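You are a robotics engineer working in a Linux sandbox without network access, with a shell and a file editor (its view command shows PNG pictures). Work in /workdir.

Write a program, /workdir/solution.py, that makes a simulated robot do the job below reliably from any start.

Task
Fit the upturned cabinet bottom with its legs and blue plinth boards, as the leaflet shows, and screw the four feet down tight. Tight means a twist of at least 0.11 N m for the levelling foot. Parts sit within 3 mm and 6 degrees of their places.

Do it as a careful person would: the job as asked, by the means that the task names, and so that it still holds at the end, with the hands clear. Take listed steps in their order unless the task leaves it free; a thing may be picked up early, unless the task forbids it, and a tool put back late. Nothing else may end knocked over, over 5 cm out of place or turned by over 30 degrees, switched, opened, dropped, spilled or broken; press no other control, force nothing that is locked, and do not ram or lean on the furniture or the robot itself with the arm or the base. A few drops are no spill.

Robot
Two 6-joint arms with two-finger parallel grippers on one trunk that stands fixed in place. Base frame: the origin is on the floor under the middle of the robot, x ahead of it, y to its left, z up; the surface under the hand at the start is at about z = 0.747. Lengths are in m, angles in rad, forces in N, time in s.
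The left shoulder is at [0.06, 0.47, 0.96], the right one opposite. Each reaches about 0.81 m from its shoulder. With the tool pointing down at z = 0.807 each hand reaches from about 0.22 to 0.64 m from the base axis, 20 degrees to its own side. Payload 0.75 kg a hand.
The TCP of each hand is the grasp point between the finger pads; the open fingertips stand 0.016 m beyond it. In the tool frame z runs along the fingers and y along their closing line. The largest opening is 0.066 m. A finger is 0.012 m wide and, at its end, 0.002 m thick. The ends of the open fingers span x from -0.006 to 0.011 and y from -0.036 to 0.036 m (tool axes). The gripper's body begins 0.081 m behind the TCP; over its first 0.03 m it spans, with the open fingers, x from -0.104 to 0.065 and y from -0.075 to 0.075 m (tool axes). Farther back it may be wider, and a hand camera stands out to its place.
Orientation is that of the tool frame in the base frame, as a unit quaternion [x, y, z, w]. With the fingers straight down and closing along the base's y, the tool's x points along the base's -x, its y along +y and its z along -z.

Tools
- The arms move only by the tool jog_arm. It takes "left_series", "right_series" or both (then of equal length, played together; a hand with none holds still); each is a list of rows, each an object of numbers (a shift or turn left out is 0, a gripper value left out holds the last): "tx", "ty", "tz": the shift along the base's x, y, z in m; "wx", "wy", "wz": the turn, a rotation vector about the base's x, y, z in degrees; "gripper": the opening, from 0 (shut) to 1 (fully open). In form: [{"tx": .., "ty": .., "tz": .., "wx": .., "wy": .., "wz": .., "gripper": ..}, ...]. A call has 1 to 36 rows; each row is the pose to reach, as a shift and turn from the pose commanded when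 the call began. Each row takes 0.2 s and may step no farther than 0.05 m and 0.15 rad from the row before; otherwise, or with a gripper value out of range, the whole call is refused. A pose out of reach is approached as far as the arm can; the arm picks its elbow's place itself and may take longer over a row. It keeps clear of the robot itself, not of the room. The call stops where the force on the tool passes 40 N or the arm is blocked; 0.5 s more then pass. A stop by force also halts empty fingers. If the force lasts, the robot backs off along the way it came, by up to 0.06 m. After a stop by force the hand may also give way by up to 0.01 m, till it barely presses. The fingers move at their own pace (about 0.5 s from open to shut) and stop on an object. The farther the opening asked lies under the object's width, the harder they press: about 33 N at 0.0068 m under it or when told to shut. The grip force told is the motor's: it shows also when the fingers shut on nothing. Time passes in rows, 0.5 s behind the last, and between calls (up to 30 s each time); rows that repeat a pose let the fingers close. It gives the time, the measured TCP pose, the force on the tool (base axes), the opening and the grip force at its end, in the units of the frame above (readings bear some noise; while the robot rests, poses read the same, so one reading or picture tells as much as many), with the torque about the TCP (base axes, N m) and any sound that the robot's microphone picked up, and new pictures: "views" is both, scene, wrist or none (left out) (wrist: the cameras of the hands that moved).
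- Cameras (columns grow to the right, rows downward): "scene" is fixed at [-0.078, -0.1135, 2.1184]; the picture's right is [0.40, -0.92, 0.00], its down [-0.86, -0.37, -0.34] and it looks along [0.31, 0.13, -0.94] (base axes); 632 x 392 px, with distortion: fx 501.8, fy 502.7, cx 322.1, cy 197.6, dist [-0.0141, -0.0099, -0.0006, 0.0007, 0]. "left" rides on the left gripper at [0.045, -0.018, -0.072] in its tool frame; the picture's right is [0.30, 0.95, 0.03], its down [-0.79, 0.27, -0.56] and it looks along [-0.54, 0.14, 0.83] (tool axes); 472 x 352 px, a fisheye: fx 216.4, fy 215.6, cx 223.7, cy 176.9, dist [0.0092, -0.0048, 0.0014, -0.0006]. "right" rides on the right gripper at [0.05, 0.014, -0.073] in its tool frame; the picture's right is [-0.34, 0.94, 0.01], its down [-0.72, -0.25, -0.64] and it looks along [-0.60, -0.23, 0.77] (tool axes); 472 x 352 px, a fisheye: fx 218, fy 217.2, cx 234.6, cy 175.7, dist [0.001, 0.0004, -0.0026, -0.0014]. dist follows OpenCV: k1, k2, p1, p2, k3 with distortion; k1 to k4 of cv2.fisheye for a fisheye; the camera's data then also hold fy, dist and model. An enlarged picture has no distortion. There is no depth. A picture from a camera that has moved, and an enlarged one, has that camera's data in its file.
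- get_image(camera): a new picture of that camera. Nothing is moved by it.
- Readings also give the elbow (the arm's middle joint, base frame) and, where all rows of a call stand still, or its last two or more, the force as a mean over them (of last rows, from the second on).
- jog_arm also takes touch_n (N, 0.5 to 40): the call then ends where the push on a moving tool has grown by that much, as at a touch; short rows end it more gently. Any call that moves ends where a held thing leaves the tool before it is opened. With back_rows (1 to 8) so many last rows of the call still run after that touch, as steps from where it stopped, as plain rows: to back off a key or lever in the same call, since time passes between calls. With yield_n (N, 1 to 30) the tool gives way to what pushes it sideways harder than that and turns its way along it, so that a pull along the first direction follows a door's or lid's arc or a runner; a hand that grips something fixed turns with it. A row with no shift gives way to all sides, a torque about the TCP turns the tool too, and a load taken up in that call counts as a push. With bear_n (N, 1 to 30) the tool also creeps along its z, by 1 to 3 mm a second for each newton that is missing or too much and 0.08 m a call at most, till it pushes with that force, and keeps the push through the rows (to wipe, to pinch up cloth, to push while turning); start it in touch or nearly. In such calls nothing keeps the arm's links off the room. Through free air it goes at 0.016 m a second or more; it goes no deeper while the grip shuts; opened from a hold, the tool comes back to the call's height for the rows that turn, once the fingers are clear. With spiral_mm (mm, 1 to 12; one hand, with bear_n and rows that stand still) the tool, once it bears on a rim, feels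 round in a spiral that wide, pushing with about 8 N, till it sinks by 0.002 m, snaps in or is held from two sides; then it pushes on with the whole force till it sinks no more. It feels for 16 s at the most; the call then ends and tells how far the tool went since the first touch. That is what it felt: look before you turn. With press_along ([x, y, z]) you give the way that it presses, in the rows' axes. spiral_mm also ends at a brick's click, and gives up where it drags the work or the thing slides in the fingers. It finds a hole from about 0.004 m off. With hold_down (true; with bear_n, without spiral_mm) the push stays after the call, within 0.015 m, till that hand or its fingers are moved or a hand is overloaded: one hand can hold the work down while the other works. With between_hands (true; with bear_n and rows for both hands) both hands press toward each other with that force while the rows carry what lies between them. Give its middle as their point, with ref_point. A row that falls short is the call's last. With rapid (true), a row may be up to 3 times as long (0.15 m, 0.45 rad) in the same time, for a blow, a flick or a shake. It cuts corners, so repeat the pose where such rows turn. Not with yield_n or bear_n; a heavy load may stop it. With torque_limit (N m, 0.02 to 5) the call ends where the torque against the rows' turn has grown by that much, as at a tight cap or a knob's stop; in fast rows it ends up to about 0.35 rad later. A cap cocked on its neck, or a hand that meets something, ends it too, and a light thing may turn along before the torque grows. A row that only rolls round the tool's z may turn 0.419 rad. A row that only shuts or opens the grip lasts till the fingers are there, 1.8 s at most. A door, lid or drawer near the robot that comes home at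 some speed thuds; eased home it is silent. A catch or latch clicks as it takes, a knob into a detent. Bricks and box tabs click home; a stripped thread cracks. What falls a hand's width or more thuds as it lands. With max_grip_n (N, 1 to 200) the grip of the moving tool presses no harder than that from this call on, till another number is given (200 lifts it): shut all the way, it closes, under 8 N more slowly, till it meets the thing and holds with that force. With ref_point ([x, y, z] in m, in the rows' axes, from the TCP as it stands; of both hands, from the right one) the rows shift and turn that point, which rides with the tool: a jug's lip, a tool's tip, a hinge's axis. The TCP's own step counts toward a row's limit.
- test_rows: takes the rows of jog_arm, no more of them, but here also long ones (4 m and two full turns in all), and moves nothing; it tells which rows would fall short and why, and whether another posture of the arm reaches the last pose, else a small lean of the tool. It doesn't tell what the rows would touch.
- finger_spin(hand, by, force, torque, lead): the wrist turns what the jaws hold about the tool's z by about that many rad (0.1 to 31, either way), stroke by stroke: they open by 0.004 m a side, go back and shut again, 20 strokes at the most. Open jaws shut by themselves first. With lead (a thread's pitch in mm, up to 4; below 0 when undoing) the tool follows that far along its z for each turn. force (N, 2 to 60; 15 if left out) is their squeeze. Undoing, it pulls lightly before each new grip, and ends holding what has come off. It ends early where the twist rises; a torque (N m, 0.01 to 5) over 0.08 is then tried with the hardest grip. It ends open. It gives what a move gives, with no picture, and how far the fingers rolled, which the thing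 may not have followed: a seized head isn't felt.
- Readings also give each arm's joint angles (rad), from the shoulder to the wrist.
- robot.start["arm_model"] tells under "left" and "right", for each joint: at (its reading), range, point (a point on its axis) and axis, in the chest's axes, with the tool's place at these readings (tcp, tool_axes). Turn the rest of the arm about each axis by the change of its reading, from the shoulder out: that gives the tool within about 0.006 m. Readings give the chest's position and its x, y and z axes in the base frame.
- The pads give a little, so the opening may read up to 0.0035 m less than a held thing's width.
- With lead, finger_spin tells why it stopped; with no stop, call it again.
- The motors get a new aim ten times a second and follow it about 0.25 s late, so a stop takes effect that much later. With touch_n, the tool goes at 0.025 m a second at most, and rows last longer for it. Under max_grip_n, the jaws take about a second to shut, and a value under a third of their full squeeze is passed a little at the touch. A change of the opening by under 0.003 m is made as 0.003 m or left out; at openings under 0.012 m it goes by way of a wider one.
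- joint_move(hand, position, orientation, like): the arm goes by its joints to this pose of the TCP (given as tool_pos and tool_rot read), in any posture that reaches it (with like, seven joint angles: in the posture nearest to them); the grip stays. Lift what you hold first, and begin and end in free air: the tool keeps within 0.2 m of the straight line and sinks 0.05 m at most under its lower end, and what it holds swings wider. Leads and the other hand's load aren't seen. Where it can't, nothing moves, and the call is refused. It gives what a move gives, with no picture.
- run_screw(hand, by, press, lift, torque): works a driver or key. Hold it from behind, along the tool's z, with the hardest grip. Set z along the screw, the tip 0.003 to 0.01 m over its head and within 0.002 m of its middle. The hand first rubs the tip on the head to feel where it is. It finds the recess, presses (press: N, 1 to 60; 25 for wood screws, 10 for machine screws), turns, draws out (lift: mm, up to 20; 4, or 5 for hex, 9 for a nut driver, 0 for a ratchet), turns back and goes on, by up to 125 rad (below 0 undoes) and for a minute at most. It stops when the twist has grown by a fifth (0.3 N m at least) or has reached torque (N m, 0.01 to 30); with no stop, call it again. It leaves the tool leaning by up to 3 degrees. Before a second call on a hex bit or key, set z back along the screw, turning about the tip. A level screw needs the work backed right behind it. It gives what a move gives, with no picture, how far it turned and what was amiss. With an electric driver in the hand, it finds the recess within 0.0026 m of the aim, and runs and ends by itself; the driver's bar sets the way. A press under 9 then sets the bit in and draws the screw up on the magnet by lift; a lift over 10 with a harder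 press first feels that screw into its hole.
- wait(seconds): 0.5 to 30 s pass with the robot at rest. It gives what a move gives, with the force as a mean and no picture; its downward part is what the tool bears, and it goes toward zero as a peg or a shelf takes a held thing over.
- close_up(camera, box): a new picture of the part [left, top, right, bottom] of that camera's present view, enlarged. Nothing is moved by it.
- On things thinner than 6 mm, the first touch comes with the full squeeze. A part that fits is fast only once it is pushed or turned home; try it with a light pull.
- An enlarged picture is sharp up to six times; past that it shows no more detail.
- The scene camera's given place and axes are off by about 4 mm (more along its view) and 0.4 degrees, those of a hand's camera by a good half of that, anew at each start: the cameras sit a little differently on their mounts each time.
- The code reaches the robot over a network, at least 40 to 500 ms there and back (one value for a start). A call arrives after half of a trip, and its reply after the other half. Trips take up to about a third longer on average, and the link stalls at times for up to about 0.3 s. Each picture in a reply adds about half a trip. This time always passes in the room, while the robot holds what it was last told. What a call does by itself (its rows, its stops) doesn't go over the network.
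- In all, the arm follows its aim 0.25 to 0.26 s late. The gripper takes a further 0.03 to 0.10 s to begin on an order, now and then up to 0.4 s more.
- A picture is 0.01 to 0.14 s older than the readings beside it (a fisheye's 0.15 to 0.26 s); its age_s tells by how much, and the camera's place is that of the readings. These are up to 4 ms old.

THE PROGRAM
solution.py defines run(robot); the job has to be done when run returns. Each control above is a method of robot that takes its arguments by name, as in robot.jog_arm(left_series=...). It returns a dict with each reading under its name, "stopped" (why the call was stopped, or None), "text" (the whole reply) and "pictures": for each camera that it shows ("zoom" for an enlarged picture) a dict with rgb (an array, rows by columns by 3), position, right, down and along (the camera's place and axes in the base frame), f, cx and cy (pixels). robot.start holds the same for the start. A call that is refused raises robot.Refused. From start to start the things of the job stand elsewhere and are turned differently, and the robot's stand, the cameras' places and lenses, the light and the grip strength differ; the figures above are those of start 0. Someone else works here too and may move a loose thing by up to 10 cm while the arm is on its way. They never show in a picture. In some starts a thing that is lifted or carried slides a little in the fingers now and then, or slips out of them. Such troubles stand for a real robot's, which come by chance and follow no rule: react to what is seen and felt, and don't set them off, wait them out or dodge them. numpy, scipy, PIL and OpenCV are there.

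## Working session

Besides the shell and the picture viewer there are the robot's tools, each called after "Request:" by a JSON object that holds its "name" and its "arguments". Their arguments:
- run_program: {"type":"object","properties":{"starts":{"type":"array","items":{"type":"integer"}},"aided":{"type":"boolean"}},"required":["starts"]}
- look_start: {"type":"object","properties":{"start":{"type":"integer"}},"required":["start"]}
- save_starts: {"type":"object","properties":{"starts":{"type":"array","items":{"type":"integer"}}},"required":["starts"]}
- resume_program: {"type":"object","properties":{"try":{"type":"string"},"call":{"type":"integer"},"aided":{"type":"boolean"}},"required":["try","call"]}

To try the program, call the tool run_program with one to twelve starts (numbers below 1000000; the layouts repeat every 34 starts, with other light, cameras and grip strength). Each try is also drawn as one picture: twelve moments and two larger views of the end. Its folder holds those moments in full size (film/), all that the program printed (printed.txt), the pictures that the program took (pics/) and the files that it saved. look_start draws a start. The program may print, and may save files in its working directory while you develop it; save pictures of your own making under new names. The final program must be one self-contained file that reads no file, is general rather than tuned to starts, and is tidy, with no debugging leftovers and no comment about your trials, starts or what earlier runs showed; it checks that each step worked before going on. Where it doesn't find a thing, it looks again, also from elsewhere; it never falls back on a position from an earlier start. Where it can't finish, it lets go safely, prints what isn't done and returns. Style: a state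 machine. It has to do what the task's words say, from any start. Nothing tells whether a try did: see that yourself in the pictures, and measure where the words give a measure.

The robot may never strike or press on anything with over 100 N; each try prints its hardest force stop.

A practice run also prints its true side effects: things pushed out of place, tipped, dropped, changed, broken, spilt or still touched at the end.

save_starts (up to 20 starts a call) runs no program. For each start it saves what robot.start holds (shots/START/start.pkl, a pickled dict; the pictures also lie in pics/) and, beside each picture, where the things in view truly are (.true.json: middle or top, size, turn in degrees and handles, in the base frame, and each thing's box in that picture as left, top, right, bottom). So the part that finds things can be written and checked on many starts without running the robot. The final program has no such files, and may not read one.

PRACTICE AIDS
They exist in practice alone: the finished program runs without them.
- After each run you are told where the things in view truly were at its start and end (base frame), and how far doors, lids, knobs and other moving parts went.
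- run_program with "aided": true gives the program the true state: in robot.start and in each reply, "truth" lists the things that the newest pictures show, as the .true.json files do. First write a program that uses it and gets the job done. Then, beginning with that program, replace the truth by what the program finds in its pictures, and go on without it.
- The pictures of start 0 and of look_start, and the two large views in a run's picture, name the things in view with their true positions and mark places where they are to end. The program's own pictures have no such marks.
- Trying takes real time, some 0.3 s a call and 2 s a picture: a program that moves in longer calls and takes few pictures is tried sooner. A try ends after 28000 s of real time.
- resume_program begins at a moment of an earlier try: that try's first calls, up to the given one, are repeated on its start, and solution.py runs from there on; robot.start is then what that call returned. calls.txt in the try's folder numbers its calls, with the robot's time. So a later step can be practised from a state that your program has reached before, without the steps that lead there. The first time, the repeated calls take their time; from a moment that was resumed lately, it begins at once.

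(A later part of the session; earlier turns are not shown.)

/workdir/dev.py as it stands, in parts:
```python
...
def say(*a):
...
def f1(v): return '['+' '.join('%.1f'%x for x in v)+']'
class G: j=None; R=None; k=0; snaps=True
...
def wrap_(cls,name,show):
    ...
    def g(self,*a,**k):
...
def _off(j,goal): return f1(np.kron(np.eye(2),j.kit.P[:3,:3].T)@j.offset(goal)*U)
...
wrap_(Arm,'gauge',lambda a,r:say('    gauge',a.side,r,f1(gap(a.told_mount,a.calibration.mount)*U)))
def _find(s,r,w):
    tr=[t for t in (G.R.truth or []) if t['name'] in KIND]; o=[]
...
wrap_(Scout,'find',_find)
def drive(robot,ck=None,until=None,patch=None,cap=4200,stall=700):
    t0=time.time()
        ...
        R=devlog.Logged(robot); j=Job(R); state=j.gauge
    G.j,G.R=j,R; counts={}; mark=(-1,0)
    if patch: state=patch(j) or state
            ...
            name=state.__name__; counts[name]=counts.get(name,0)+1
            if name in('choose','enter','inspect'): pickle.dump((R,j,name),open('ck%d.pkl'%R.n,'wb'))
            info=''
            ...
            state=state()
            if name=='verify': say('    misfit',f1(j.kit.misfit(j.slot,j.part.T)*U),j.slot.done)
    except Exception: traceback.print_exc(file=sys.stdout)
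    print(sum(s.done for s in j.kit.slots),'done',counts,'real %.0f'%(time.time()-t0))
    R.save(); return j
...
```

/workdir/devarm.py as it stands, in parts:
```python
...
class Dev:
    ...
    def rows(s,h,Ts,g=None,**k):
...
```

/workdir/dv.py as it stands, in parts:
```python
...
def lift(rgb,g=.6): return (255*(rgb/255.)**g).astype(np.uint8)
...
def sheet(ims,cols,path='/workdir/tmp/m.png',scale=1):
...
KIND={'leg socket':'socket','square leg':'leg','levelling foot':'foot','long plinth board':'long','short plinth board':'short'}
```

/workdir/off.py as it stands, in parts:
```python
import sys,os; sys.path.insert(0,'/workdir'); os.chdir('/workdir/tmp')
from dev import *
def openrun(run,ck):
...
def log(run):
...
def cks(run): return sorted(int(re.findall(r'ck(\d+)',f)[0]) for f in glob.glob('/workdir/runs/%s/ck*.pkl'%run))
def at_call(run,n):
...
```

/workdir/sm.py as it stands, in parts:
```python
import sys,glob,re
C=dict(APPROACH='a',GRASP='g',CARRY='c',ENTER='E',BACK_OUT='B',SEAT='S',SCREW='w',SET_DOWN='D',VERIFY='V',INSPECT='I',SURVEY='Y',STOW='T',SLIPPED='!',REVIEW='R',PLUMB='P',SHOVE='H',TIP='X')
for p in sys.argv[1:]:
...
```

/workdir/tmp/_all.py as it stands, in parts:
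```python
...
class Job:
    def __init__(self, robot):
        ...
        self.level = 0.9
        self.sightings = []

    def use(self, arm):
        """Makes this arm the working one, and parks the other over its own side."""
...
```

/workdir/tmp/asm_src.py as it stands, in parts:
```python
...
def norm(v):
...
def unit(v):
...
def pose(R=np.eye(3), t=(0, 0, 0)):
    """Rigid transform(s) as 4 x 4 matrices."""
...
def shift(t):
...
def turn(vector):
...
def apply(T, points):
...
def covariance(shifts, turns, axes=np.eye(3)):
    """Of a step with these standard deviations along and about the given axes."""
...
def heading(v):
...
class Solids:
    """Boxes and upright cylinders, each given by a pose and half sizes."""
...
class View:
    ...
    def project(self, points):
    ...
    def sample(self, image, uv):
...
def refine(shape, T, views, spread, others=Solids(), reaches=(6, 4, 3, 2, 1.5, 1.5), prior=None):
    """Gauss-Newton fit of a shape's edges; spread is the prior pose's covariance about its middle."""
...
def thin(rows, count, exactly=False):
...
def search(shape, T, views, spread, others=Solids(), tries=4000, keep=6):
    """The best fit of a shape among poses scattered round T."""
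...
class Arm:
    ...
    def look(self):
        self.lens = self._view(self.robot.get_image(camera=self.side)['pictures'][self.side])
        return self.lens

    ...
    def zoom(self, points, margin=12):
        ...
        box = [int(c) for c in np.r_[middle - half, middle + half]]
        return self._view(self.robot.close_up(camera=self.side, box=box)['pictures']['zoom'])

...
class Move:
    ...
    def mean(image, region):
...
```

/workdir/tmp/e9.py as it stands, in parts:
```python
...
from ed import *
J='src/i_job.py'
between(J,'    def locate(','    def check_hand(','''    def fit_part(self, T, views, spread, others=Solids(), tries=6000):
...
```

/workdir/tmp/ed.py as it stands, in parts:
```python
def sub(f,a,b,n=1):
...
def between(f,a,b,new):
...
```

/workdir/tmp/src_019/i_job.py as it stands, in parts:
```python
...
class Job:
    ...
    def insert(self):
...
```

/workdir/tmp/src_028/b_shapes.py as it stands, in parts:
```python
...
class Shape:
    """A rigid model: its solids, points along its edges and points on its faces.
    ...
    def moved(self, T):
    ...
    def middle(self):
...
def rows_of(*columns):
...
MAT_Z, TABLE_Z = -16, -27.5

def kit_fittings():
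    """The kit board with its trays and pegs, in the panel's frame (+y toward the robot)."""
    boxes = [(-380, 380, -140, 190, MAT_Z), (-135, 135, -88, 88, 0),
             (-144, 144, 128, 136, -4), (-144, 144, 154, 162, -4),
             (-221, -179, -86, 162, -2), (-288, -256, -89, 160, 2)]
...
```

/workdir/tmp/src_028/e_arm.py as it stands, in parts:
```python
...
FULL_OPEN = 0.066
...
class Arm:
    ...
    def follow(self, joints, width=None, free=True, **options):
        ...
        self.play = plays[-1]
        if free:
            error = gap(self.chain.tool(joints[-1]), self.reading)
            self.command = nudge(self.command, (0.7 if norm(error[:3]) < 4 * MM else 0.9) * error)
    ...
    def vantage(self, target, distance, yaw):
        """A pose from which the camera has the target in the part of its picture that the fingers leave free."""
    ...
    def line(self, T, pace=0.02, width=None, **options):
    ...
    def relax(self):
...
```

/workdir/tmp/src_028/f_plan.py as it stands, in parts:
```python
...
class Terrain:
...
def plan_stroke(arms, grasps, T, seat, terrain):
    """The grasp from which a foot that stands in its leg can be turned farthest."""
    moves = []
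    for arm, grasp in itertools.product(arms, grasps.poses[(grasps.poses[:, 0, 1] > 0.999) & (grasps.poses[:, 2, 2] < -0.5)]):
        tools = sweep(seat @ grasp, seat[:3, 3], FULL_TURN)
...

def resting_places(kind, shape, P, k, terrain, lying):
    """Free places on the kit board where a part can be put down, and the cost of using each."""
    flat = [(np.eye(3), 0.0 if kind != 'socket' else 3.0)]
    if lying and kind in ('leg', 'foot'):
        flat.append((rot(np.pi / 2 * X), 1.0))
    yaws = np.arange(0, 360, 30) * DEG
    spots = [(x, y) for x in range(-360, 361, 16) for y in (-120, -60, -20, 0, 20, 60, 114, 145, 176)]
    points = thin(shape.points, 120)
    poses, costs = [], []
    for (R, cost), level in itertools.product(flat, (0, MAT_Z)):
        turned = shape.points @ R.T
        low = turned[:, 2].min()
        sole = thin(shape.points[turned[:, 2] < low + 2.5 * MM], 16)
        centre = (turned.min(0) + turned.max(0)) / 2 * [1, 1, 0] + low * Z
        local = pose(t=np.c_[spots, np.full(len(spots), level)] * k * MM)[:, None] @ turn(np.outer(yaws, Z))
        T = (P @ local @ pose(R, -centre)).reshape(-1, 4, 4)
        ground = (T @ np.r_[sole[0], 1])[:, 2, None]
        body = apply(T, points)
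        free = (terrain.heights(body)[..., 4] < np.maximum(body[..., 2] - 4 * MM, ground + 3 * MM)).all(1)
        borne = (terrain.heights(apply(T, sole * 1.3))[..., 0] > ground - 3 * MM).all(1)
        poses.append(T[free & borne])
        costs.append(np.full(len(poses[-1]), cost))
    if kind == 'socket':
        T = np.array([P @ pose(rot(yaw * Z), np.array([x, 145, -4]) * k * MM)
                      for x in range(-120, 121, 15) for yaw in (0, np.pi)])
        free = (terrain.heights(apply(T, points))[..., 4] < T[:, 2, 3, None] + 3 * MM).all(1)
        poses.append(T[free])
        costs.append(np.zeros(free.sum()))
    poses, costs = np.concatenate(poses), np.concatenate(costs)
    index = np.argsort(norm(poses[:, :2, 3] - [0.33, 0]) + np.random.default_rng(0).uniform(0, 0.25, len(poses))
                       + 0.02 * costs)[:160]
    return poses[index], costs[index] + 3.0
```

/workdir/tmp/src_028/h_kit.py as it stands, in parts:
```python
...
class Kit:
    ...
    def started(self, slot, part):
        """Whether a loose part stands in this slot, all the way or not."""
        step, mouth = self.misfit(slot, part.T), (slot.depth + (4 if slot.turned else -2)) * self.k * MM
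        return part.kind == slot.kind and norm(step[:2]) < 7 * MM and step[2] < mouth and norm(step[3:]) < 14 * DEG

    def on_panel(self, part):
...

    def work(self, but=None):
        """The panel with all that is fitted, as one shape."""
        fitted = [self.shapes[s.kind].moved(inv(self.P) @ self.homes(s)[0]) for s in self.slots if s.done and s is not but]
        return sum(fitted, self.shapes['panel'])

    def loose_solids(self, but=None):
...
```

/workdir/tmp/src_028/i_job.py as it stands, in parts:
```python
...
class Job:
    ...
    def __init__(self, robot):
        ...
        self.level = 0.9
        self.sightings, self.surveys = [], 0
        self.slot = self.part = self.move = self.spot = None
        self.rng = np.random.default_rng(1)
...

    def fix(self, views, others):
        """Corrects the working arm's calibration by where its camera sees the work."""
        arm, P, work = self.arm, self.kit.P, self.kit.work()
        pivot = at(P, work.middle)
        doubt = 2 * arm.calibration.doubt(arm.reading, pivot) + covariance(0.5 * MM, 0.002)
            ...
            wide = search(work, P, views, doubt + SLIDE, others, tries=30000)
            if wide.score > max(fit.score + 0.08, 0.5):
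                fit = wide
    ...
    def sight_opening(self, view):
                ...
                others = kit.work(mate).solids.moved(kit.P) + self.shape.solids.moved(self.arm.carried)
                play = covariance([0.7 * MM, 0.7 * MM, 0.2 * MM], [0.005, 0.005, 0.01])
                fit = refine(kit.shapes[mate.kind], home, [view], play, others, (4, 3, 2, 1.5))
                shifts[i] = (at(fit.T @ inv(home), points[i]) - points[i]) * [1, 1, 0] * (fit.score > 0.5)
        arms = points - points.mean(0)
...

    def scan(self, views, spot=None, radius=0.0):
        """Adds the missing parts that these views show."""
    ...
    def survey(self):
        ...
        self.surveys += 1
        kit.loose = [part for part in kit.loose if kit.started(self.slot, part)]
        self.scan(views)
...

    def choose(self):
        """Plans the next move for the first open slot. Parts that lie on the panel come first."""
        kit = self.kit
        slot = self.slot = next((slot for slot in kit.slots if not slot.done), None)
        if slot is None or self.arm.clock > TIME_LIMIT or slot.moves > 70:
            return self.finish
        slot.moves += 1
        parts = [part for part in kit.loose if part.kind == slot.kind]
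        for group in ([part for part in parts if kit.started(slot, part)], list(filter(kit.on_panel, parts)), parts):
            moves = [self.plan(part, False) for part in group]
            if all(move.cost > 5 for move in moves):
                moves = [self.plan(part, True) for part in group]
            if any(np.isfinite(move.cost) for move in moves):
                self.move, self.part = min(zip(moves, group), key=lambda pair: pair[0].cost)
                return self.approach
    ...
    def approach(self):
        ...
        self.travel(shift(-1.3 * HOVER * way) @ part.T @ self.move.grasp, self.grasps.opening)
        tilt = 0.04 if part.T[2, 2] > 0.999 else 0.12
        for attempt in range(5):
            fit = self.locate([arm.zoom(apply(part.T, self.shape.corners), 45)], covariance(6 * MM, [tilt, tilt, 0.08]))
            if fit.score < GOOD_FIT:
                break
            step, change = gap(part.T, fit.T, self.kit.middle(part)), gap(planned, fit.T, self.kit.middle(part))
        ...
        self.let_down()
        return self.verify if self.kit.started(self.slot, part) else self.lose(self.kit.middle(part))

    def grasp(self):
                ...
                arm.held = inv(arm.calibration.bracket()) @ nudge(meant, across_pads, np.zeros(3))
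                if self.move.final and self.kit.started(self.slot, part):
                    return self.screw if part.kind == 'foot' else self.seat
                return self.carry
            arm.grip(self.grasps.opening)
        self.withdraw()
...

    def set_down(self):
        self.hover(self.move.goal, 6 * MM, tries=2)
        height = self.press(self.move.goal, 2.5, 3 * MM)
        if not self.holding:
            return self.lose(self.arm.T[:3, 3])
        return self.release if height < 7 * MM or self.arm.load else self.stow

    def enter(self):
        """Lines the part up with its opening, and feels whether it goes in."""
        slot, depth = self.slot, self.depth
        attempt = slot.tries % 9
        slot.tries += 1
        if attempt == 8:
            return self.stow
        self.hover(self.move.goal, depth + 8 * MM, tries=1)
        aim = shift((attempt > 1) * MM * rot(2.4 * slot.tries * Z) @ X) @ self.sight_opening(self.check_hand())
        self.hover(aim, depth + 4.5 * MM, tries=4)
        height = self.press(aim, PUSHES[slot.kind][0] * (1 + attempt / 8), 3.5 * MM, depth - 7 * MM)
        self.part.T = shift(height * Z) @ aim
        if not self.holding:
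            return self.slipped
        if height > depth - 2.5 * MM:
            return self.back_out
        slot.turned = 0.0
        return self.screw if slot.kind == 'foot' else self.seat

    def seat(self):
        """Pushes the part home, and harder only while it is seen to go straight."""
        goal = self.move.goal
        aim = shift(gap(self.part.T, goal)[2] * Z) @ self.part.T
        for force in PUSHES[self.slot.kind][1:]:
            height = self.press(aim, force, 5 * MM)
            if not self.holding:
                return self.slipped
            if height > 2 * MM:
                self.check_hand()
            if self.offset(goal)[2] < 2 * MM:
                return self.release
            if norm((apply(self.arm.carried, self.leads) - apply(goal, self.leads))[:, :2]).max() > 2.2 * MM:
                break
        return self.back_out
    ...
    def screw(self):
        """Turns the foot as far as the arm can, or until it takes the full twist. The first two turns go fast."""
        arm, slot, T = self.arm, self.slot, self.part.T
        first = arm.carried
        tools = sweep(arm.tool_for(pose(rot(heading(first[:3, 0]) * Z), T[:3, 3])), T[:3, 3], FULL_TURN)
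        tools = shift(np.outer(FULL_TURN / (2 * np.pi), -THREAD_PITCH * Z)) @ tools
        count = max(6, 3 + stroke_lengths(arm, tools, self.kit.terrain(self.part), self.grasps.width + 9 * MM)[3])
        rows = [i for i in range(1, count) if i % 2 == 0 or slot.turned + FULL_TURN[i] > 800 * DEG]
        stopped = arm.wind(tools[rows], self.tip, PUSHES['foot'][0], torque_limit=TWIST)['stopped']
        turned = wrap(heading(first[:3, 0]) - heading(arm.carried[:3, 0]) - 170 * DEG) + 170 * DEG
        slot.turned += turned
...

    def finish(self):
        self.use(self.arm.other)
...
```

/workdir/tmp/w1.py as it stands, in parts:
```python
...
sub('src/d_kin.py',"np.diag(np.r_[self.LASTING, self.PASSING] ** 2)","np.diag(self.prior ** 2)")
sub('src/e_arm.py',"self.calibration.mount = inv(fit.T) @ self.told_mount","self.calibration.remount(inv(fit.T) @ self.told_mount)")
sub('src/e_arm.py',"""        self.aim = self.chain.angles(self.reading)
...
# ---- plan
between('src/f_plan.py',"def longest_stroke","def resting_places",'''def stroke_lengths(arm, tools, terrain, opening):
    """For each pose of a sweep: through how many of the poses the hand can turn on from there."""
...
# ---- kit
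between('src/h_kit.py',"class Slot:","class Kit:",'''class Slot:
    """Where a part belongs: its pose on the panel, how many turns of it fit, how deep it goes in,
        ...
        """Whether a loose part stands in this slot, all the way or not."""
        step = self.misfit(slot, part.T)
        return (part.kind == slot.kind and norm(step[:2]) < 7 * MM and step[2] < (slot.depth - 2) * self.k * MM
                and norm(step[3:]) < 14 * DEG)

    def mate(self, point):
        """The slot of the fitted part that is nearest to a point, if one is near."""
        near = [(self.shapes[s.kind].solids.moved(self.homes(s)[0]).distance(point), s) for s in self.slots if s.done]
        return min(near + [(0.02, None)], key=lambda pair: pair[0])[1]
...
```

```bash
cd /workdir && cat > tmp/q2.py <<'E'
import sys; sys.path.insert(0,'/workdir')
from off import *
ims=[]
for run,lo,hi in (('028_start5',905,940),('028_start4',550,560)):
    L=log(run)
    for n in range(lo,hi):
        if L[n][0]=='get_image' and L[n+1][0]!='close_up':
            j,vs=at_call(run,n); v=vs[-1]; kit=j.kit
            x,y=np.meshgrid(np.arange(400,-400,-1.25),np.arange(-160,220,1.25))
            p=apply(kit.P,np.stack([x,y,0*x-8],-1).reshape(-1,3)*kit.k*MM).reshape(x.shape+(3,))
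            im=lift(v.sample(v.rgb,v.project(p)),0.8).copy()
            for gx in range(-350,351,50): cv2.putText(im,str(gx),(int((400-gx)/1.25)-10,10),0,0.3,(255,255,0))
            for gy in range(-150,201,50): cv2.putText(im,str(gy),(0,int((gy+160)/1.25)+3),0,0.3,(255,255,0))
            ims.append(im); print(run,n)
sheet(ims[:8],2)
E
python tmp/q2.py
```

```text
028_start5 927
028_start5 929
028_start5 932
028_start5 936
028_start5 938
028_start4 555
028_start4 557
028_start4 559
```

View /workdir/tmp/m.png

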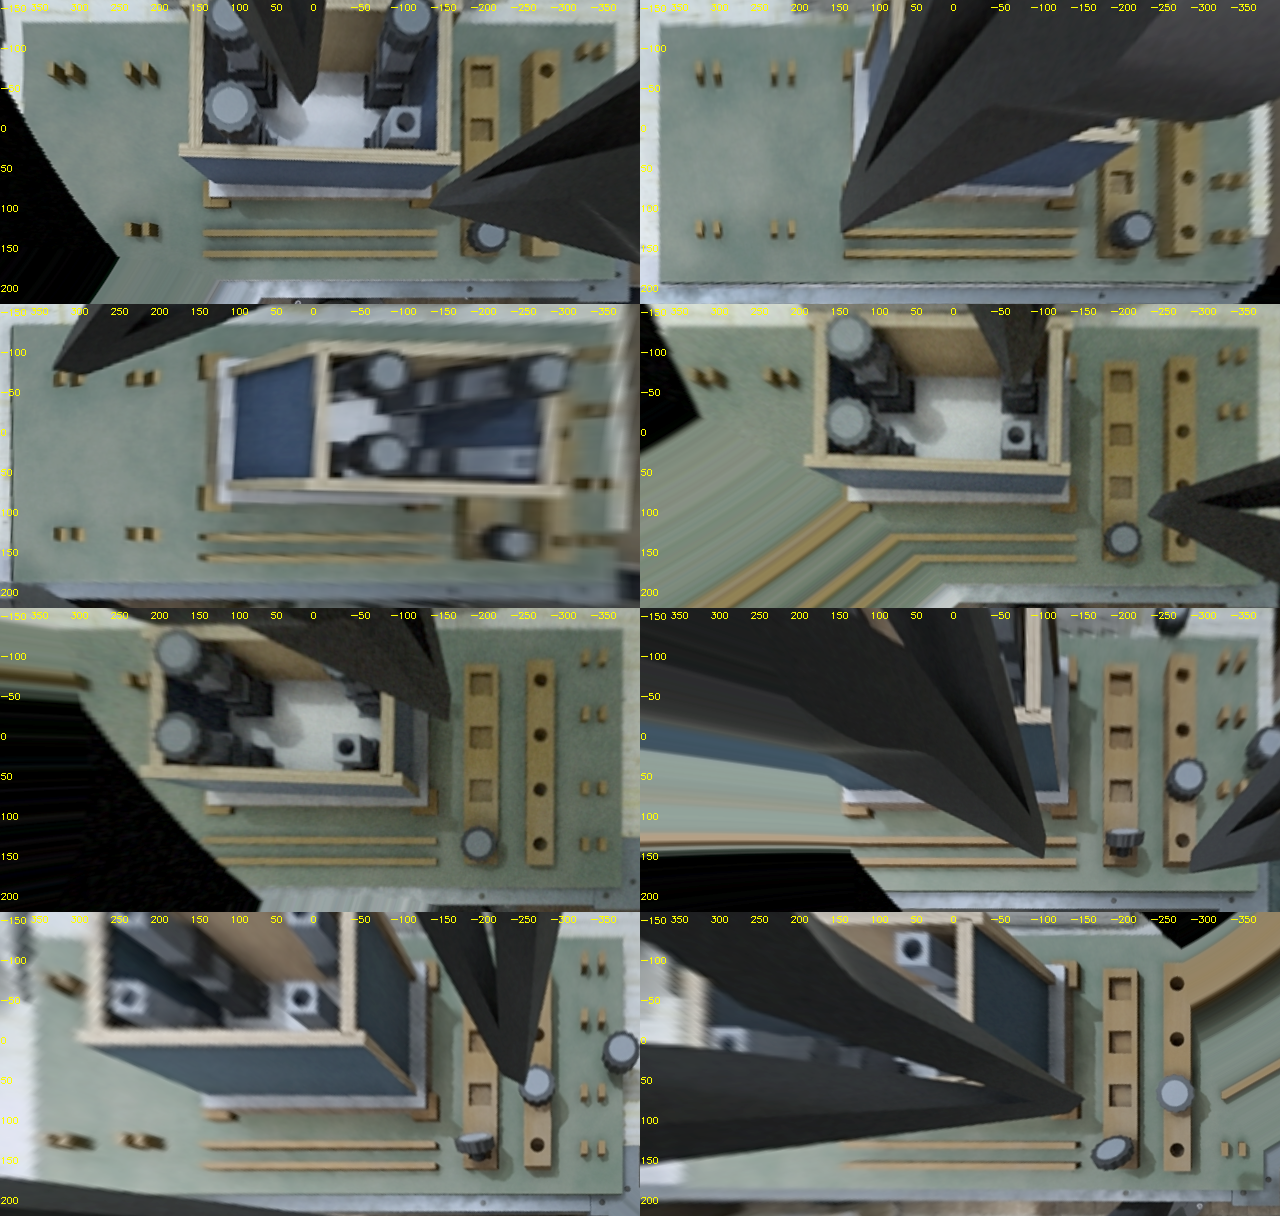

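```bash
cd /workdir && cat > tmp/q3.py <<'E'
import sys; sys.path.insert(0,'/workdir')
from off import *
seen=set(); rows={k:[] for k in ('leg','foot','socket')}
for d in sorted(glob.glob('/workdir/runs/0[12]*'),reverse=True):
    run=d.split('/')[-1]; s=run.split('start')[1]
    if s in seen or not cks(run) or cks(run)[0]>40: continue
    try: j=openrun(run,cks(run)[0])
    except Exception as e: continue
    seen.add(s); kit=j.kit
    for p in kit.loose:
        if p.kind in rows and p.T[2,2]>.99:
            rows[p.kind].append(np.r_[at(inv(kit.P),p.T[:3,3])/kit.k/MM,kit.k])
print(sorted(map(int,seen)))
a=np.array(rows['leg']); a=a[abs(a[:,0]+200)<8]
for y in (-66,1,68,135): b=a[abs(a[:,1]-y)<10]; print('leg',len(b),b.mean(0),b.std(0),np.polyfit(b[:,3],b[:,0],1)[0],np.polyfit(b[:,3],b[:,1],1)[0])
a=np.array(rows['foot']); a=a[abs(a[:,0]+272)<8]
for y in (-66,1,68,135): b=a[abs(a[:,1]-y)<10]; print('foot',len(b),b.mean(0),b.std(0))
a=np.array(rows['socket']); a=a[(abs(a[:,1]-145)<8)&(abs(a[:,0])<140)]; print('socket',len(a),np.median(a,0),a.std(0))
E
python tmp/q3.py; cat tmp/dd.sh; cat tmp/pl2.py
```

```text
[0, 3, 4, 5, 7, 21, 25, 54]
leg 4 [-199.47  -63.63  -12.29    0.98] [0.54 0.52 0.5  0.02] -25.73934346538637 -5.197965674489424
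leg 3 [-199.69    2.6   -11.5     0.94] [0.19 0.78 0.18 0.01] -7.646045551562686 -77.25172028667097
leg 4 [-199.18   68.71  -12.42    0.96] [0.29 0.27 1.31 0.02] 6.971772978692211 6.844467634982692
leg 5 [-199.13  134.59  -13.72    0.94] [0.57 0.24 1.46 0.02] -13.062205884568387 -3.8264469360263327
foot 4 [-271.15  -63.11    4.77    0.96] [0.8  0.36 0.45 0.02]
foot 5 [-271.42    3.15    4.89    0.95] [0.25 0.56 0.73 0.01]
foot 7 [-270.87   69.26    5.2     0.96] [0.54 0.6  1.54 0.03]
foot 6 [-270.62  134.99    5.21    0.95] [0.44 0.24 1.02 0.02]
socket 21 [-20.53 144.08  -5.32   0.94] [75.91  1.3   0.85  0.02]
cd /workdir; export OMP_NUM_THREADS=1; (python tmp/$1.py 0 2 > tmp/o0.txt 2>&1 &  python tmp/$1.py 1 2 > tmp/o1.txt 2>&1; wait); cat tmp/o0.txt tmp/o1.txt
import sys; sys.path.insert(0,'/workdir')
import os,glob; os.chdir('/workdir/tmp')
from dev import *
cv2.setNumThreads(1)
for d in sorted(glob.glob('/workdir/runs/01[789]_*/job.pkl'))[int(sys.argv[1])::int(sys.argv[2])]:
    j=load(d)
    if not j.sightings: continue
    kit=Kit(); kit.settle(j.kit.P,j.kit.k); j.kit=kit; j.surveys=9; j.arm=j.arms['left']; j.arm.clock=0
    c=d.replace('job','loose')
    if os.path.exists(c): kit.loose=load(c)
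    else: j.scan(j.views); pickle.dump(kit.loose,open(c,'wb'))
    t0=time.time(); line=''
    for s in kit.slots:
        st=j.choose()
        if st.__name__=='approach':
            m=j.move; lean=lambda T:np.arccos(min(1,-(T@m.grasp)[2,2]))/DEG
            line+=' %s%s%.1f%s'%(s.kind[:2],m.arm.side[0].upper(),m.cost,'' if m.final else '*'); kit.loose.remove(j.part)
        else: line+=' %s-NONE(%d)'%(s.kind,sum(p.kind==s.kind for p in kit.loose))
        s.done=True
    print(d[23:25],'%.0fs'%(time.time()-t0),line,flush=True)
```

```bash
cd /workdir && cat > tmp/e1.py <<'E'
from ed import *
# ---- kit
sub('src/h_kit.py','''    def work(self, but=None):
        """The panel with all that is fitted, as one shape."""
        fitted = [self.shapes[s.kind].moved(inv(self.P) @ self.homes(s)[0]) for s in self.slots if s.done and s is not but]
        return sum(fitted, self.shapes['panel'])
''','''    def work(self, but=None, edged=('socket', 'leg', 'long', 'short')):
        """The panel with all that is fitted, as one shape that has the edges of these kinds only."""
        work = self.shapes['panel']
        for slot in self.slots:
            if slot.done and slot is not but:
                shape = self.shapes[slot.kind].moved(inv(self.P) @ self.homes(slot)[0])
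                work += shape if slot.kind in edged else Shape(shape.solids)
        return work
''')
sub('src/h_kit.py','''        step, mouth = self.misfit(slot, part.T), (slot.depth + (4 if slot.turned else -2)) * self.k * MM
        return part.kind == slot.kind and norm(step[:2]) < 7 * MM and step[2] < mouth and norm(step[3:]) < 14 * DEG
''','''        step = self.misfit(slot, part.T)
        sway, mouth = np.array([13, slot.depth + 4] if slot.turned else [7, slot.depth - 2]) * self.k * MM
        return part.kind == slot.kind and norm(step[:2]) < sway and step[2] < mouth and norm(step[3:]) < 14 * DEG

    def slot_of(self, part):
        return next((slot for slot in self.slots if not slot.done and self.started(slot, part)), None)
''')
# ---- fittings and nests
sub('src/b_shapes.py','''(-144, 144, 128, 136, -4), (-144, 144, 154, 162, -4),''','''(-144, 144, 127, 135, -5), (-144, 144, 153, 161, -5),''')
sub('src/b_shapes.py','''

def kit_fittings():''','''
# Where the kit board holds a part that doesn't stand well: in the tray's pockets and between the rails.
NESTS = dict(socket=[(x, 144, -5) for x in range(-120, 121, 15)],
             foot=[(-199.5, y, 1.5) for y in (-63.5, 2.5, 68.5, 134.5)] + [(x, 144, -2) for x in range(-120, 121, 40)])


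def kit_fittings():''')
between('src/f_plan.py','def resting_places',None,'''def resting_places(kind, shape, P, k, terrain, lying):
    """Free places on the kit board where a part can be put down, and the cost of using each."""
    def spread_out(places, turns=12):
        spins = turn(np.outer(np.arange(turns) * 2 * np.pi / turns, Z))
        return (P @ shift(np.array(places) * k * MM)[:, None] @ spins).reshape(-1, 4, 4)
    flat = [(np.eye(3), 3.0 * (kind in NESTS))]
    if lying and kind in ('leg', 'foot'):
        flat.append((rot(np.pi / 2 * X), 1.0))
    spots = [(x, y) for x in range(-360, 361, 16) for y in (-120, -60, -20, 0, 20, 60, 110, 145, 176)]
    points = thin(shape.points, 120)
    poses, costs = [], []
    for (R, cost), level in itertools.product(flat, (0, MAT_Z)):
        turned = shape.points @ R.T
        low = turned[:, 2].min()
        sole = thin(shape.points[turned[:, 2] < low + 2.5 * MM], 16)
        centre = (turned.min(0) + turned.max(0)) / 2 * [1, 1, 0] + low * Z
        T = spread_out(rows_of(spots, level)) @ pose(R, -centre)
        ground, body = P[2, 3] + level * k * MM, apply(T, points)
        free = (terrain.heights(body)[..., 4] < np.maximum(body[..., 2] - 4 * MM, ground + MM)).all(1)
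        borne = (terrain.heights(apply(T, 1.3 * sole - 0.3 * sole.mean(0)))[..., 0] > ground - MM).all(1)
        poses.append(T[free & borne])
        costs.append(np.full(len(poses[-1]), cost))
    if kind in NESTS:
        T = spread_out(NESTS[kind], 2 if kind == 'socket' else 8)
        poses.append(T[(terrain.heights(apply(T, points))[..., 4] < T[:, 2, 3, None] + 3 * MM).all(1)])
        costs.append(np.zeros(len(poses[-1])))
    poses, costs = np.concatenate(poses), np.concatenate(costs)
    index = np.argsort(norm(poses[:, :2, 3] - [0.33, 0]) + np.random.default_rng(0).uniform(0, 0.25, len(poses))
                       + 0.05 * costs)[:160]
    return poses[index], costs[index] + 3.0
''')
# ---- arm
sub('src/e_arm.py','''        if free:
            error''','''        if free and abs(self.force[2]) < 9:
            error''')
# ---- job
f='src/i_job.py'
sub(f,'''        self.sightings, self.surveys = [], 0
''','''        self.sightings = []
        self.surveys = self.reviews = self.faults = 0
''')
sub(f,'''    def fix(self, views, others):
        """Corrects the working arm's calibration by where its camera sees the work."""
        arm, P, work = self.arm, self.kit.P, self.kit.work()
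''','''    def fix(self, views, others, work=None):
        """Corrects the working arm's calibration by where its camera sees the work."""
        arm, P, work = self.arm, self.kit.P, work or self.kit.work()
''')
sub(f,'max(fit.score + 0.08, 0.5)','max(fit.score + 0.12, 0.55)')
sub(f,'''                play = covariance([0.7 * MM, 0.7 * MM, 0.2 * MM], [0.005, 0.005, 0.01])
                fit = refine(kit.shapes[mate.kind], home, [view], play, others, (4, 3, 2, 1.5))
''','''                sway = 2.5 if self.slot.kind == 'foot' else 1.0
                play = covariance([0.7 * MM * sway, 0.7 * MM * sway, 0.2 * MM], [0.005 * sway ** 2] * 2 + [0.01])
                fit = refine(kit.shapes[mate.kind], home, [view], play, others, (4 * sway, 3 * sway, 2 * sway, 2, 1.5))
''')
sub(f,'''    def scan(self, views''','''    def peek(self):
        """Sights the opening from aside, since a foot in the hand hides its leg."""
        self.hover(shift(-0.03 * unit(self.arm.T[:3, 0] * [1, 1, 0])) @ self.move.goal, self.depth + 0.016, tries=1)
        return self.sight_opening(self.check_hand())

    def feel_rim(self, opening):
        """The height at which a foot's stem stands on its leg, beside the bore."""
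        beside = shift(8 * MM * self.kit.P[:3, 0]) @ opening
        self.hover(beside, self.depth + 4.5 * MM, tries=2)
        height = self.press(beside, PUSHES['foot'][0], 3.5 * MM, self.depth - 5 * MM)
        self.arm.relax()
        return height

    def scan(self, views''')
sub(f,'kit.loose = [part for part in kit.loose if kit.started(self.slot, part)]','kit.loose = list(filter(kit.slot_of, kit.loose))')
between(f,'    def choose(self):','            moves = [self.plan(part, False)','''    def choose(self):
        """Plans the next move for the first open slot. Parts that lie on the panel come first.

        All feet are started before one is tightened, since that twist rocks the other legs."""
        kit = self.kit
        slot = self.slot = min((s for s in kit.slots if not s.done), key=lambda s: s.turned > 300 * DEG, default=None)
        if slot is None:
            return self.review
        if self.arm.clock > TIME_LIMIT or slot.moves > 70:
            return self.finish
        slot.moves += 1
        parts = [part for part in kit.loose if part.kind == slot.kind and kit.slot_of(part) in (slot, None)]
        for group in (list(filter(kit.slot_of, parts)), list(filter(kit.on_panel, parts)), parts):
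''')
sub(f,'''        tilt = 0.04 if part.T[2, 2] > 0.999 else 0.12
        for attempt in range(5):
''','''        tilt = 0.04 if part.T[2, 2] > 0.999 else 0.12
        if self.kit.slot_of(part):
            self.fix([arm.look()], self.kit.loose_solids())
        for attempt in range(5):
''')
sub(f,'''                if self.move.final and self.kit.started(self.slot, part):
                    return self.screw if part.kind == 'foot' else self.seat
                return self.carry
''','''                return self.centre if self.move.final and self.kit.slot_of(part) else self.carry
''')
sub(f,"return self.verify if self.kit.started(self.slot, part) else","return self.verify if self.kit.slot_of(part) else")
between(f,'    def set_down(self):','    def seat(self):','''    def set_down(self):
        """Lowers the part until it stands; where it meets something too soon, another place is tried."""
        self.slot.moves += 1
        self.hover(self.move.goal, 6 * MM + 9 * MM * (self.part.kind in NESTS), tries=2)
        height = self.press(self.move.goal, 2.5, 3.5 * MM, -8 * MM)
        if not self.holding:
            return self.lose(self.arm.T[:3, 3])
        return self.release if height < 6 * MM or self.slot.moves > 60 else self.stow

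    def enter(self):
        """Lines the part up with its opening, and feels whether it goes in."""
        slot, hidden = self.slot, self.slot.kind == 'foot'
        attempt = slot.tries % 9
        slot.tries += 1
        if attempt == 8:
            return self.stow
        opening = self.peek() if hidden else self.move.goal
        self.hover(opening, self.depth + 8 * MM, tries=1)
        view = self.check_hand()
        opening, mouth = (opening, self.feel_rim(opening)) if hidden else (self.sight_opening(view), self.depth)
        aim = shift((attempt > 1) * MM * rot(2.4 * slot.tries * Z) @ X) @ opening
        self.hover(aim, mouth + 4.5 * MM, tries=4)
        height = self.press(aim, PUSHES[slot.kind][0] * (1 + attempt / 8), 3.5 * MM, mouth - 7 * MM)
        self.part.T = shift(height * Z) @ aim
        if not self.holding:
            return self.slipped
        if height > mouth - (1.8 if hidden else 2.5) * MM:
            return self.back_out
        slot.turned = 0.0
        return self.centre if hidden else self.seat

    def centre(self):
        """Brings a part that stands in its slot upright, and to the slot's middle."""
        arm, goal = self.arm, self.move.goal
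        self.part.T = shift(self.offset(goal)[2] * Z) @ goal
        for _ in range(3):
            if norm((apply(arm.carried, self.leads) - apply(goal, self.leads))[:, :2]).max() > (0.7 if self.reviews else 2) * MM:
                arm.line(arm.tool_for(self.part.T), 0.002)
        if not self.reviews:
            return self.screw if self.slot.kind == 'foot' else self.seat
        self.press(goal, 3, 3 * MM)
        return self.release

''')
sub(f,'''        rows = [i for i in range(1, count) if i % 2 == 0 or slot.turned + FULL_TURN[i] > 800 * DEG]
        stopped = arm.wind(tools[rows], self.tip, PUSHES['foot'][0], torque_limit=TWIST)['stopped']
''','''        angles = [a for i, a in enumerate(FULL_TURN[1:count]) if i % 2 or slot.turned + a > 800 * DEG]
        if slot.twists:
            angles = np.union1d(angles, np.arange(1, 16) * DEG)
        stopped = arm.wind(helix(np.array(angles)), self.tip, PUSHES['foot'][0], torque_limit=TWIST)['stopped']
''')
sub(f,'''        tools = sweep(arm.tool_for(pose(rot(heading(first[:3, 0]) * Z), T[:3, 3])), T[:3, 3], FULL_TURN)
        tools = shift(np.outer(FULL_TURN / (2 * np.pi), -THREAD_PITCH * Z)) @ tools
        count = max(6, 3 + stroke_lengths(arm, tools, self.kit.terrain(self.part), self.grasps.width + 9 * MM)[3])
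''','''        start = arm.tool_for(pose(rot(heading(first[:3, 0]) * Z), T[:3, 3]))

        def helix(angles):
            return shift(np.outer(angles / (2 * np.pi), -THREAD_PITCH * Z)) @ sweep(start, T[:3, 3], angles)
        count = max(6, 3 + stroke_lengths(arm, helix(FULL_TURN), self.kit.terrain(self.part), self.grasps.width + 9 * MM)[3])
''')
sub(f,'or until it takes the full twist. The first two turns go fast."""','or until it takes the full twist; the nearer that is, the slower."""')
between(f,'    def finish(self):',None,'''    def review(self):
        """Measures feet and boards against the panel from two sides, and reopens the slots of those that are off."""
        kit, views = self.kit, []
        self.use(self.arms['left'])
        arm, base = self.arm, kit.work(edged=('socket',))
        for x, yaw in ((60, -140), (-60, -40)):
            self.travel(arm.vantage(kit.point(x, 0, 40), 0.25, heading(kit.P[:3, 0]) + yaw * DEG), FULL_OPEN)
            pair = [arm.look(), arm.zoom(apply(kit.P, base.corners))]
            views += pair * self.fix(pair, Solids(), base)
        self.reviews += 1
        for kinds in (('foot',), ('long', 'short')):
            for slot in [slot for slot in kit.slots if slot.kind in kinds]:
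                self.part = Part(slot.kind, kit.homes(slot)[0], 9)
                spread = covariance([2.5 * MM, 2.5 * MM, 0.6 * MM], [0.03, 0.03, 0.015])
                fit = self.fit_part(self.part.T, views, spread, kit.work(slot).solids.moved(kit.P) + kit.loose_solids())
                if fit.score > 0.4 and norm(kit.misfit(slot, fit.T)[:3]) > min(1.4 + 0.25 * self.reviews, 3) * MM:
                    self.part.T, slot.done = fit.T, False
                    kit.loose.append(self.part)
            if kit.loose:
                return self.choose if self.reviews < 7 else self.finish
        return self.finish

    def recover(self):
        """After a call that failed: puts away what the hand holds, and looks afresh."""
        if self.arm.held is not None:
            self.part.T = self.arm.carried
            return self.release if self.kit.slot_of(self.part) else self.stow
        return self.survey if self.sightings and self.faults < 5 else self.finish

    def finish(self):
        self.use(self.arm.other)
        self.use(self.arm.other)


def run(robot):
    job = Job(robot)
    state = job.gauge
    while state and job.faults < 10:
        try:
            state = state()
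        except (robot.Refused, ValueError, IndexError, cv2.error) as fault:
            print(f'The step "{state.__name__}" failed: {fault}')
            job.faults += 1
            state = job.recover
    undone = [slot.name for slot in job.kit.slots if not slot.done]
    print('Not done: ' + ', '.join(undone) if undone else 'All parts are fitted and the feet are tight.')
''')
sub('src/f_plan.py','''    moves = []
    for arm, grasp in itertools.product(arms, grasps.poses[(''','''    moves, seat = [], pose(rot(heading(T[:3, 0]) * Z), seat[:3, 3])
    for arm, grasp in itertools.product(arms, grasps.poses[(''')
E
cd tmp && python e1.py && cd .. && python - <<'E'
import re
s=open('/workdir/dev.py').read()
s=s.replace("if name in('choose','enter','inspect')","if name in('choose','enter','inspect','review')")
s=s.replace("    G.j,G.R=j,R;","    for k in('reviews','faults'): j.__dict__.setdefault(k,0)\n    G.j,G.R=j,R;")
s=s.replace("def _find(","wrap_(Job,'centre',lambda j,r:say('    centred',_off(j,j.move.goal),'F',f1(j.arm.force)))\ndef _find(")
open('/workdir/dev.py','w').write(s)
s=open('/workdir/sm.py').read().replace("PLUMB='P'","CENTRE=''")
open('/workdir/sm.py','w').write(s)
E
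cat > tmp/q4.py <<'E'
import sys; sys.path.insert(0,'/workdir')
from off import *
# force z after moves, work scores without feet
for run in ('028_start7','028_start4'):
    L=log(run); o=[]
    for n in range(560,1000):
        if n+1 in L and L[n][0]=='get_image' and L[n+1][0]=='close_up' and len(o)<14 and n%2:
            j,vs=at_call(run,n+1); kit=j.kit; a=j.arm; work=kit.work()
            oth=kit.loose_solids(j.part if a.held is not None else None)+(j.shape.solids.moved(a.carried) if a.held is not None else Solids())
            f=search(work,kit.P,vs,covariance(2*MM,0.01),oth,tries=3000,keep=3); o.append('%d:%.2f'%(n,f.score))
    print(run,*o)
j=openrun('028_start4',525); t=j.kit.terrain()
for kind in ('foot','leg','socket','short','long'):
    T,c=resting_places(kind,j.kit.shapes[kind],j.kit.P,j.kit.k,t,False)
    print(kind,len(T),sorted({(*np.rint(at(inv(j.kit.P),p[:3,3])/j.kit.k/MM).astype(int).tolist(),float(x)) for p,x in zip(T,c)})[:30])
E
python tmp/q4.py
```

```text
028_start7 595:0.57 673:0.55 681:0.54 689:0.55 715:0.54 733:0.56 743:0.63 777:0.49 821:0.47 839:0.48 849:0.48 875:0.46 883:0.46 891:0.46
028_start4 591:0.64 661:0.63 677:0.61 859:0.59 871:0.65 895:0.61 957:0.57 971:0.45 983:0.50 993:0.60
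foot 160 [(-312, 176, -2, 6.0), (-199, -63, 2, 3.0), (-199, 3, 2, 3.0), (-199, 68, 2, 3.0), (-199, 134, 2, 3.0), (-120, 144, -2, 3.0), (-88, -120, -2, 6.0), (-80, 144, -2, 3.0), (-72, -120, -2, 6.0), (-56, -120, -2, 6.0), (-40, 0, 14, 6.0), (-40, 144, -2, 3.0), (-24, -20, 14, 6.0), (-24, 0, 14, 6.0), (-24, 20, 14, 6.0), (-8, -120, -2, 6.0), (-8, -20, 14, 6.0), (-8, 0, 14, 6.0), (-8, 20, 14, 6.0), (0, 144, -2, 3.0), (8, -20, 14, 6.0), (8, 0, 14, 6.0), (8, 20, 14, 6.0), (24, -20, 14, 6.0), (24, 0, 14, 6.0), (24, 20, 14, 6.0), (40, 0, 14, 6.0), (40, 144, -2, 3.0), (80, 144, -2, 3.0), (120, 144, -2, 3.0)]
leg 160 [(-328, 20, -16, 3.0), (-312, 20, -16, 3.0), (-312, 110, -16, 3.0), (-232, -120, -16, 3.0), (-216, -120, -16, 3.0), (-200, -120, -16, 3.0), (-184, -120, -16, 3.0), (-152, -120, -16, 3.0), (-120, -120, -16, 3.0), (-104, -120, -16, 3.0), (-88, -120, -16, 3.0), (-72, -120, -16, 3.0), (-40, -120, -16, 3.0), (-40, 0, 0, 3.0), (-24, -120, -16, 3.0), (-24, -20, 0, 3.0), (-24, 0, 0, 3.0), (-24, 20, 0, 3.0), (-8, -120, -16, 3.0), (-8, -20, 0, 3.0), (-8, 0, 0, 3.0), (-8, 20, 0, 3.0), (8, -120, -16, 3.0), (8, -20, 0, 3.0), (8, 0, 0, 3.0), (8, 20, 0, 3.0), (24, -120, -16, 3.0), (24, -20, 0, 3.0), (24, 0, 0, 3.0), (24, 20, 0, 3.0)]
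socket 160 [(-328, 176, -6, 6.0), (-312, 176, -6, 6.0), (-232, -120, -6, 6.0), (-216, -120, -6, 6.0), (-200, -120, -6, 6.0), (-168, -120, -6, 6.0), (-120, 144, -5, 3.0), (-105, 144, -5, 3.0), (-90, 144, -5, 3.0), (-75, 144, -5, 3.0), (-60, 144, -5, 3.0), (-45, 144, -5, 3.0), (-40, -120, -6, 6.0), (-30, 144, -5, 3.0), (-24, -20, 10, 6.0), (-24, 0, 10, 6.0), (-24, 20, 10, 6.0), (-15, 144, -5, 3.0), (-8, -120, -6, 6.0), (-8, -20, 10, 6.0), (-8, 0, 10, 6.0), (-8, 20, 10, 6.0), (0, 144, -5, 3.0), (8, -20, 10, 6.0), (8, 0, 10, 6.0), (8, 20, 10, 6.0), (15, 144, -5, 3.0), (24, -120, -6, 6.0), (24, -20, 10, 6.0), (24, 0, 10, 6.0)]
short 160 [(-312, 0, -16, 3.0), (-312, 20, -16, 3.0), (-312, 60, -16, 3.0), (-296, 176, -16, 3.0), (-280, -120, -16, 3.0), (-280, 176, -16, 3.0), (-264, 176, -16, 3.0), (-248, 176, -16, 3.0), (-232, -120, -16, 3.0), (-232, 176, -16, 3.0), (-216, -120, -16, 3.0), (-216, 176, -16, 3.0), (-200, -120, -16, 3.0), (-200, 176, -16, 3.0), (-184, -120, -16, 3.0), (-184, 176, -16, 3.0), (-168, -120, -16, 3.0), (-168, 176, -16, 3.0), (-152, -120, -16, 3.0), (-152, 176, -16, 3.0), (-136, -120, -16, 3.0), (-136, 176, -16, 3.0), (-120, -120, -16, 3.0), (-120, 176, -16, 3.0), (-104, -120, -16, 3.0), (-104, 176, -16, 3.0), (-88, -120, -16, 3.0), (-88, 176, -16, 3.0), (-72, 176, -16, 3.0), (-56, -120, -16, 3.0)]
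long 13 [(-237, 0, -16, 3.0), (-163, -20, -16, 3.0), (163, 0, -16, 3.0), (179, 0, -16, 3.0), (189, -20, -16, 3.0), (214, 10, -16, 3.0), (214, 30, -16, 3.0), (218, 10, -16, 3.0), (230, 10, -16, 3.0), (234, 10, -16, 3.0), (250, 10, -16, 3.0), (298, 10, -16, 3.0)]
```

```bash
cd /workdir && python - <<'E'
s=open('/workdir/dev.py').read()
s=s.replace("            if name=='verify':","            if name=='review' or (name=='verify' and j.slot.kind=='foot'): say('    TRUE',true_offsets(j,R.truth))\n            if name=='verify':")
s=s.replace("    print(sum(s.done for s in j.kit.slots),'done',counts,'real %.0f'%(time.time()-t0))","    print(sum(s.done for s in j.kit.slots),'done; reviews',j.reviews,'real %.0f'%(time.time()-t0),true_offsets(j,R.truth) if j.reviews else '')")
s=s.replace("def drive(",'''def true_offsets(j,truth):
    if not truth: return ''
    kit=j.kit; got={}
    for t in truth:
        kind=KIND.get(t['name'])
        if not kind: continue
        c=np.array(t['centre']); mid=lambda s:at(kit.homes(s)[0],kit.shapes[kind].middle)
        s=min((s for s in kit.slots if s.kind==kind),key=lambda s:norm(mid(s)-c))
        if norm(mid(s)-c)<0.04: got[s]=(at(inv(kit.P),mid(s)),at(inv(kit.P),c),t['tilt'])
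    ref=[v for s,v in got.items() if s.kind=='socket']
    if len(ref)<3: return 'few sockets'
    a=np.array([v[0] for v in ref]); b=np.array([v[1] for v in ref]); A=(a-a.mean(0))@[1,1j,0]; B=(b-b.mean(0))@[1,1j,0]; w=(B*A.conj()).sum()/(abs(A)**2).sum()
    o=[]
    for s in kit.slots:
        if s in got and s.kind not in('socket','leg'):
            m,c,t=got[s]; d=((c-b.mean(0))@[1,1j,0])/w-(m-a.mean(0))@[1,1j,0]
            o.append('%s%s(%.1f,%.1f,%.1f)%s'%(''.join(x[0] for x in s.name.split()[:-1]),s.name.split()[-1][0].upper(),d.real*1e3,d.imag*1e3,((c-b.mean(0))-(m-a.mean(0)))[2]*1e3,'t%d'%t if t else ''))
    return ' '.join(o)
def drive(''')
open('/workdir/dev.py','w').write(s)
E
cat > solution.py <<'E'
import sys; sys.path.insert(0,'/workdir')
from dev import *
def run(robot):
    drive(robot,ck='028_start7/ck579.pkl',stall=900)
E
cat > tmp/lint.py <<'E'
import sys,glob,ast,builtins,symtable
src=''.join(open(f).read() for f in sorted(glob.glob('/workdir/src/[a-z]_*.py'))); g={}; exec(compile(src,'all','exec'),g)
def walk(t):
    for s in t.get_symbols():
        if s.is_global() and s.is_referenced() and s.get_name() not in g and not hasattr(builtins,s.get_name()): print('undefined',s.get_name(),'in',t.get_name())
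        if t.get_type()=='function' and s.is_local() and not s.is_referenced() and not s.is_parameter() and not s.get_name().startswith(('_','.')) and not used(t,s.get_name()): print('unused',s.get_name(),'in',t.get_name())
    for c in t.get_children(): walk(c)
def used(t,n): return any(n in c.get_identifiers() or used(c,n) for c in t.get_children())
walk(symtable.symtable(src,'all','exec'))
tree=ast.parse(src); known={n.name for n in ast.walk(tree) if isinstance(n,(ast.FunctionDef,ast.ClassDef))}|{n.attr for n in ast.walk(tree) if isinstance(n,ast.Attribute) and isinstance(n.ctx,ast.Store)}|{n.id for n in ast.walk(tree) if isinstance(n,ast.Name) and isinstance(n.ctx,ast.Store) and n.id.isupper()}
import numpy as np,cv2,itertools,functools
ext=set().union(*map(dir,(np,np.ndarray,np.linalg,np.random,np.random.default_rng(),cv2,itertools,functools,list,dict,str,set,g['Rotation'],walk)))|{'Refused','start','jog_arm','get_image','close_up','wait','test_rows'}
print('unknown attrs',{n.attr for n in ast.walk(tree) if isinstance(n,ast.Attribute)}-known-ext)
loads={n.attr for n in ast.walk(tree) if isinstance(n,ast.Attribute) and isinstance(n.ctx,ast.Load)}|{n.id for n in ast.walk(tree) if isinstance(n,ast.Name) and isinstance(n.ctx,ast.Load)}
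print('never used',{k for k in known|{k for k in g if not k.startswith('__')} if k not in loads and not k.startswith('__')}-{'run'}, 'lines',src.count('\n'),'longest',max(map(len,src.split('\n'))))
E
python tmp/lint.py; cd tmp; python -c "
import sys; sys.path.insert(0,'/workdir')
import solution; print('ok')"
```

```text
undefined x in top
undefined y in top
unused p in fused
unused count in rows_of
unused p in drum
unused tangent in drum
unused before in drum
unused after in drum
unused last in follow
unused thick in hand_points
unused z0 in hand_points
unused z1 in hand_points
unused ys in hand_points
unused points in pose_costs
unused needs in pose_costs
unused tools in cost_table
unused which in find_panel
unused spread in find_panel
unused rounds in polish
unused tilts in find
unused least in find
unused leg_top in list_slots
unused collars in list_slots
unused tongues in list_slots
unused kinds in review
unknown attrs set()
never used {'least_squares', 'pixel_size', 'align', 'skew'} lines 2115 longest 129
ok
```

Request:
{"name": "resume_program", "arguments": {"try": "028_start7", "call": 579, "aided": true}}

```text
start 7: the program ran to its end; ended at 1844 s after 336 calls; force stops 0; side effects: none; picture: runs/030_start7/film.png
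truly, at the start (base frame, m): leg socket middle [0.248, 0.243, 0.775], turned 101.0 degrees; square leg middle [0.314, -0.046, 0.792], turned 101.0 degrees; leg socket middle [0.265, 0.155, 0.775], turned 87.0 degrees; square leg middle [0.548, 0.074, 0.79], turned 6.0 degrees; leg socket middle [0.379, -0.044, 0.775], turned 111.0 degrees; square leg middle [0.435, -0.022, 0.792], turned 101.0 degrees; leg socket middle [0.288, 0.024, 0.775], turned 99.0 degrees; square leg middle [0.548, -0.008, 0.79], turned -109.0 degrees; long plinth board middle [0.352, 0.335, 0.79], turned 14.0 degrees; short plinth board middle [0.371, -0.168, 0.79], turned -169.0 degrees; long plinth board middle [0.299, 0.472, 0.79], turned -176.0 degrees; short plinth board middle [0.52, -0.138, 0.79], turned -169.0 degrees; levelling foot middle [0.327, -0.112, 0.773], turned -176.0 degrees; levelling foot middle [0.387, -0.1, 0.773], turned 90.0 degrees; levelling foot middle [0.448, -0.088, 0.773], turned -34.0 degrees; levelling foot middle [0.332, -0.236, 0.758], turned -130.0 degrees
truly, at the end (base frame, m): leg socket middle [0.45, 0.101, 0.779], turned 100.0 degrees; square leg middle [0.423, 0.239, 0.808], turned 100.0 degrees; leg socket middle [0.353, 0.224, 0.779], turned 101.0 degrees; square leg middle [0.353, 0.224, 0.808], turned 101.0 degrees; leg socket middle [0.38, 0.087, 0.779], turned 100.0 degrees; square leg middle [0.45, 0.101, 0.808], turned 101.0 degrees; leg socket middle [0.423, 0.238, 0.779], turned 100.0 degrees; square leg middle [0.38, 0.087, 0.808], turned -80.0 degrees; long plinth board middle [0.445, 0.171, 0.804], turned 101.0 degrees; short plinth board middle [0.422, 0.06, 0.804], turned 11.0 degrees; long plinth board middle [0.358, 0.154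, 0.804], turned -78.0 degrees; short plinth board middle [0.379, 0.266, 0.804], turned 12.0 degrees; levelling foot middle [0.423, 0.239, 0.84], turned 34.0 degrees; levelling foot middle [0.45, 0.101, 0.84], turned 143.0 degrees; levelling foot middle [0.353, 0.224, 0.84], turned 165.0 degrees; levelling foot middle [0.38, 0.087, 0.84], turned -41.0 degrees
16 done; reviews 2 real 886 flB(-0.1,0.0,-0.3) nlB(0.1,-0.0,-0.3) lsB(1.5,2.0,-0.3) rsB(-0.1,-0.2,-0.3) flF(1.0,-0.4,0.1) frF(0.2,-0.1,0.1) nlF(-0.2,0.1,0.1) nrF(-0.0,0.2,0.1)
```

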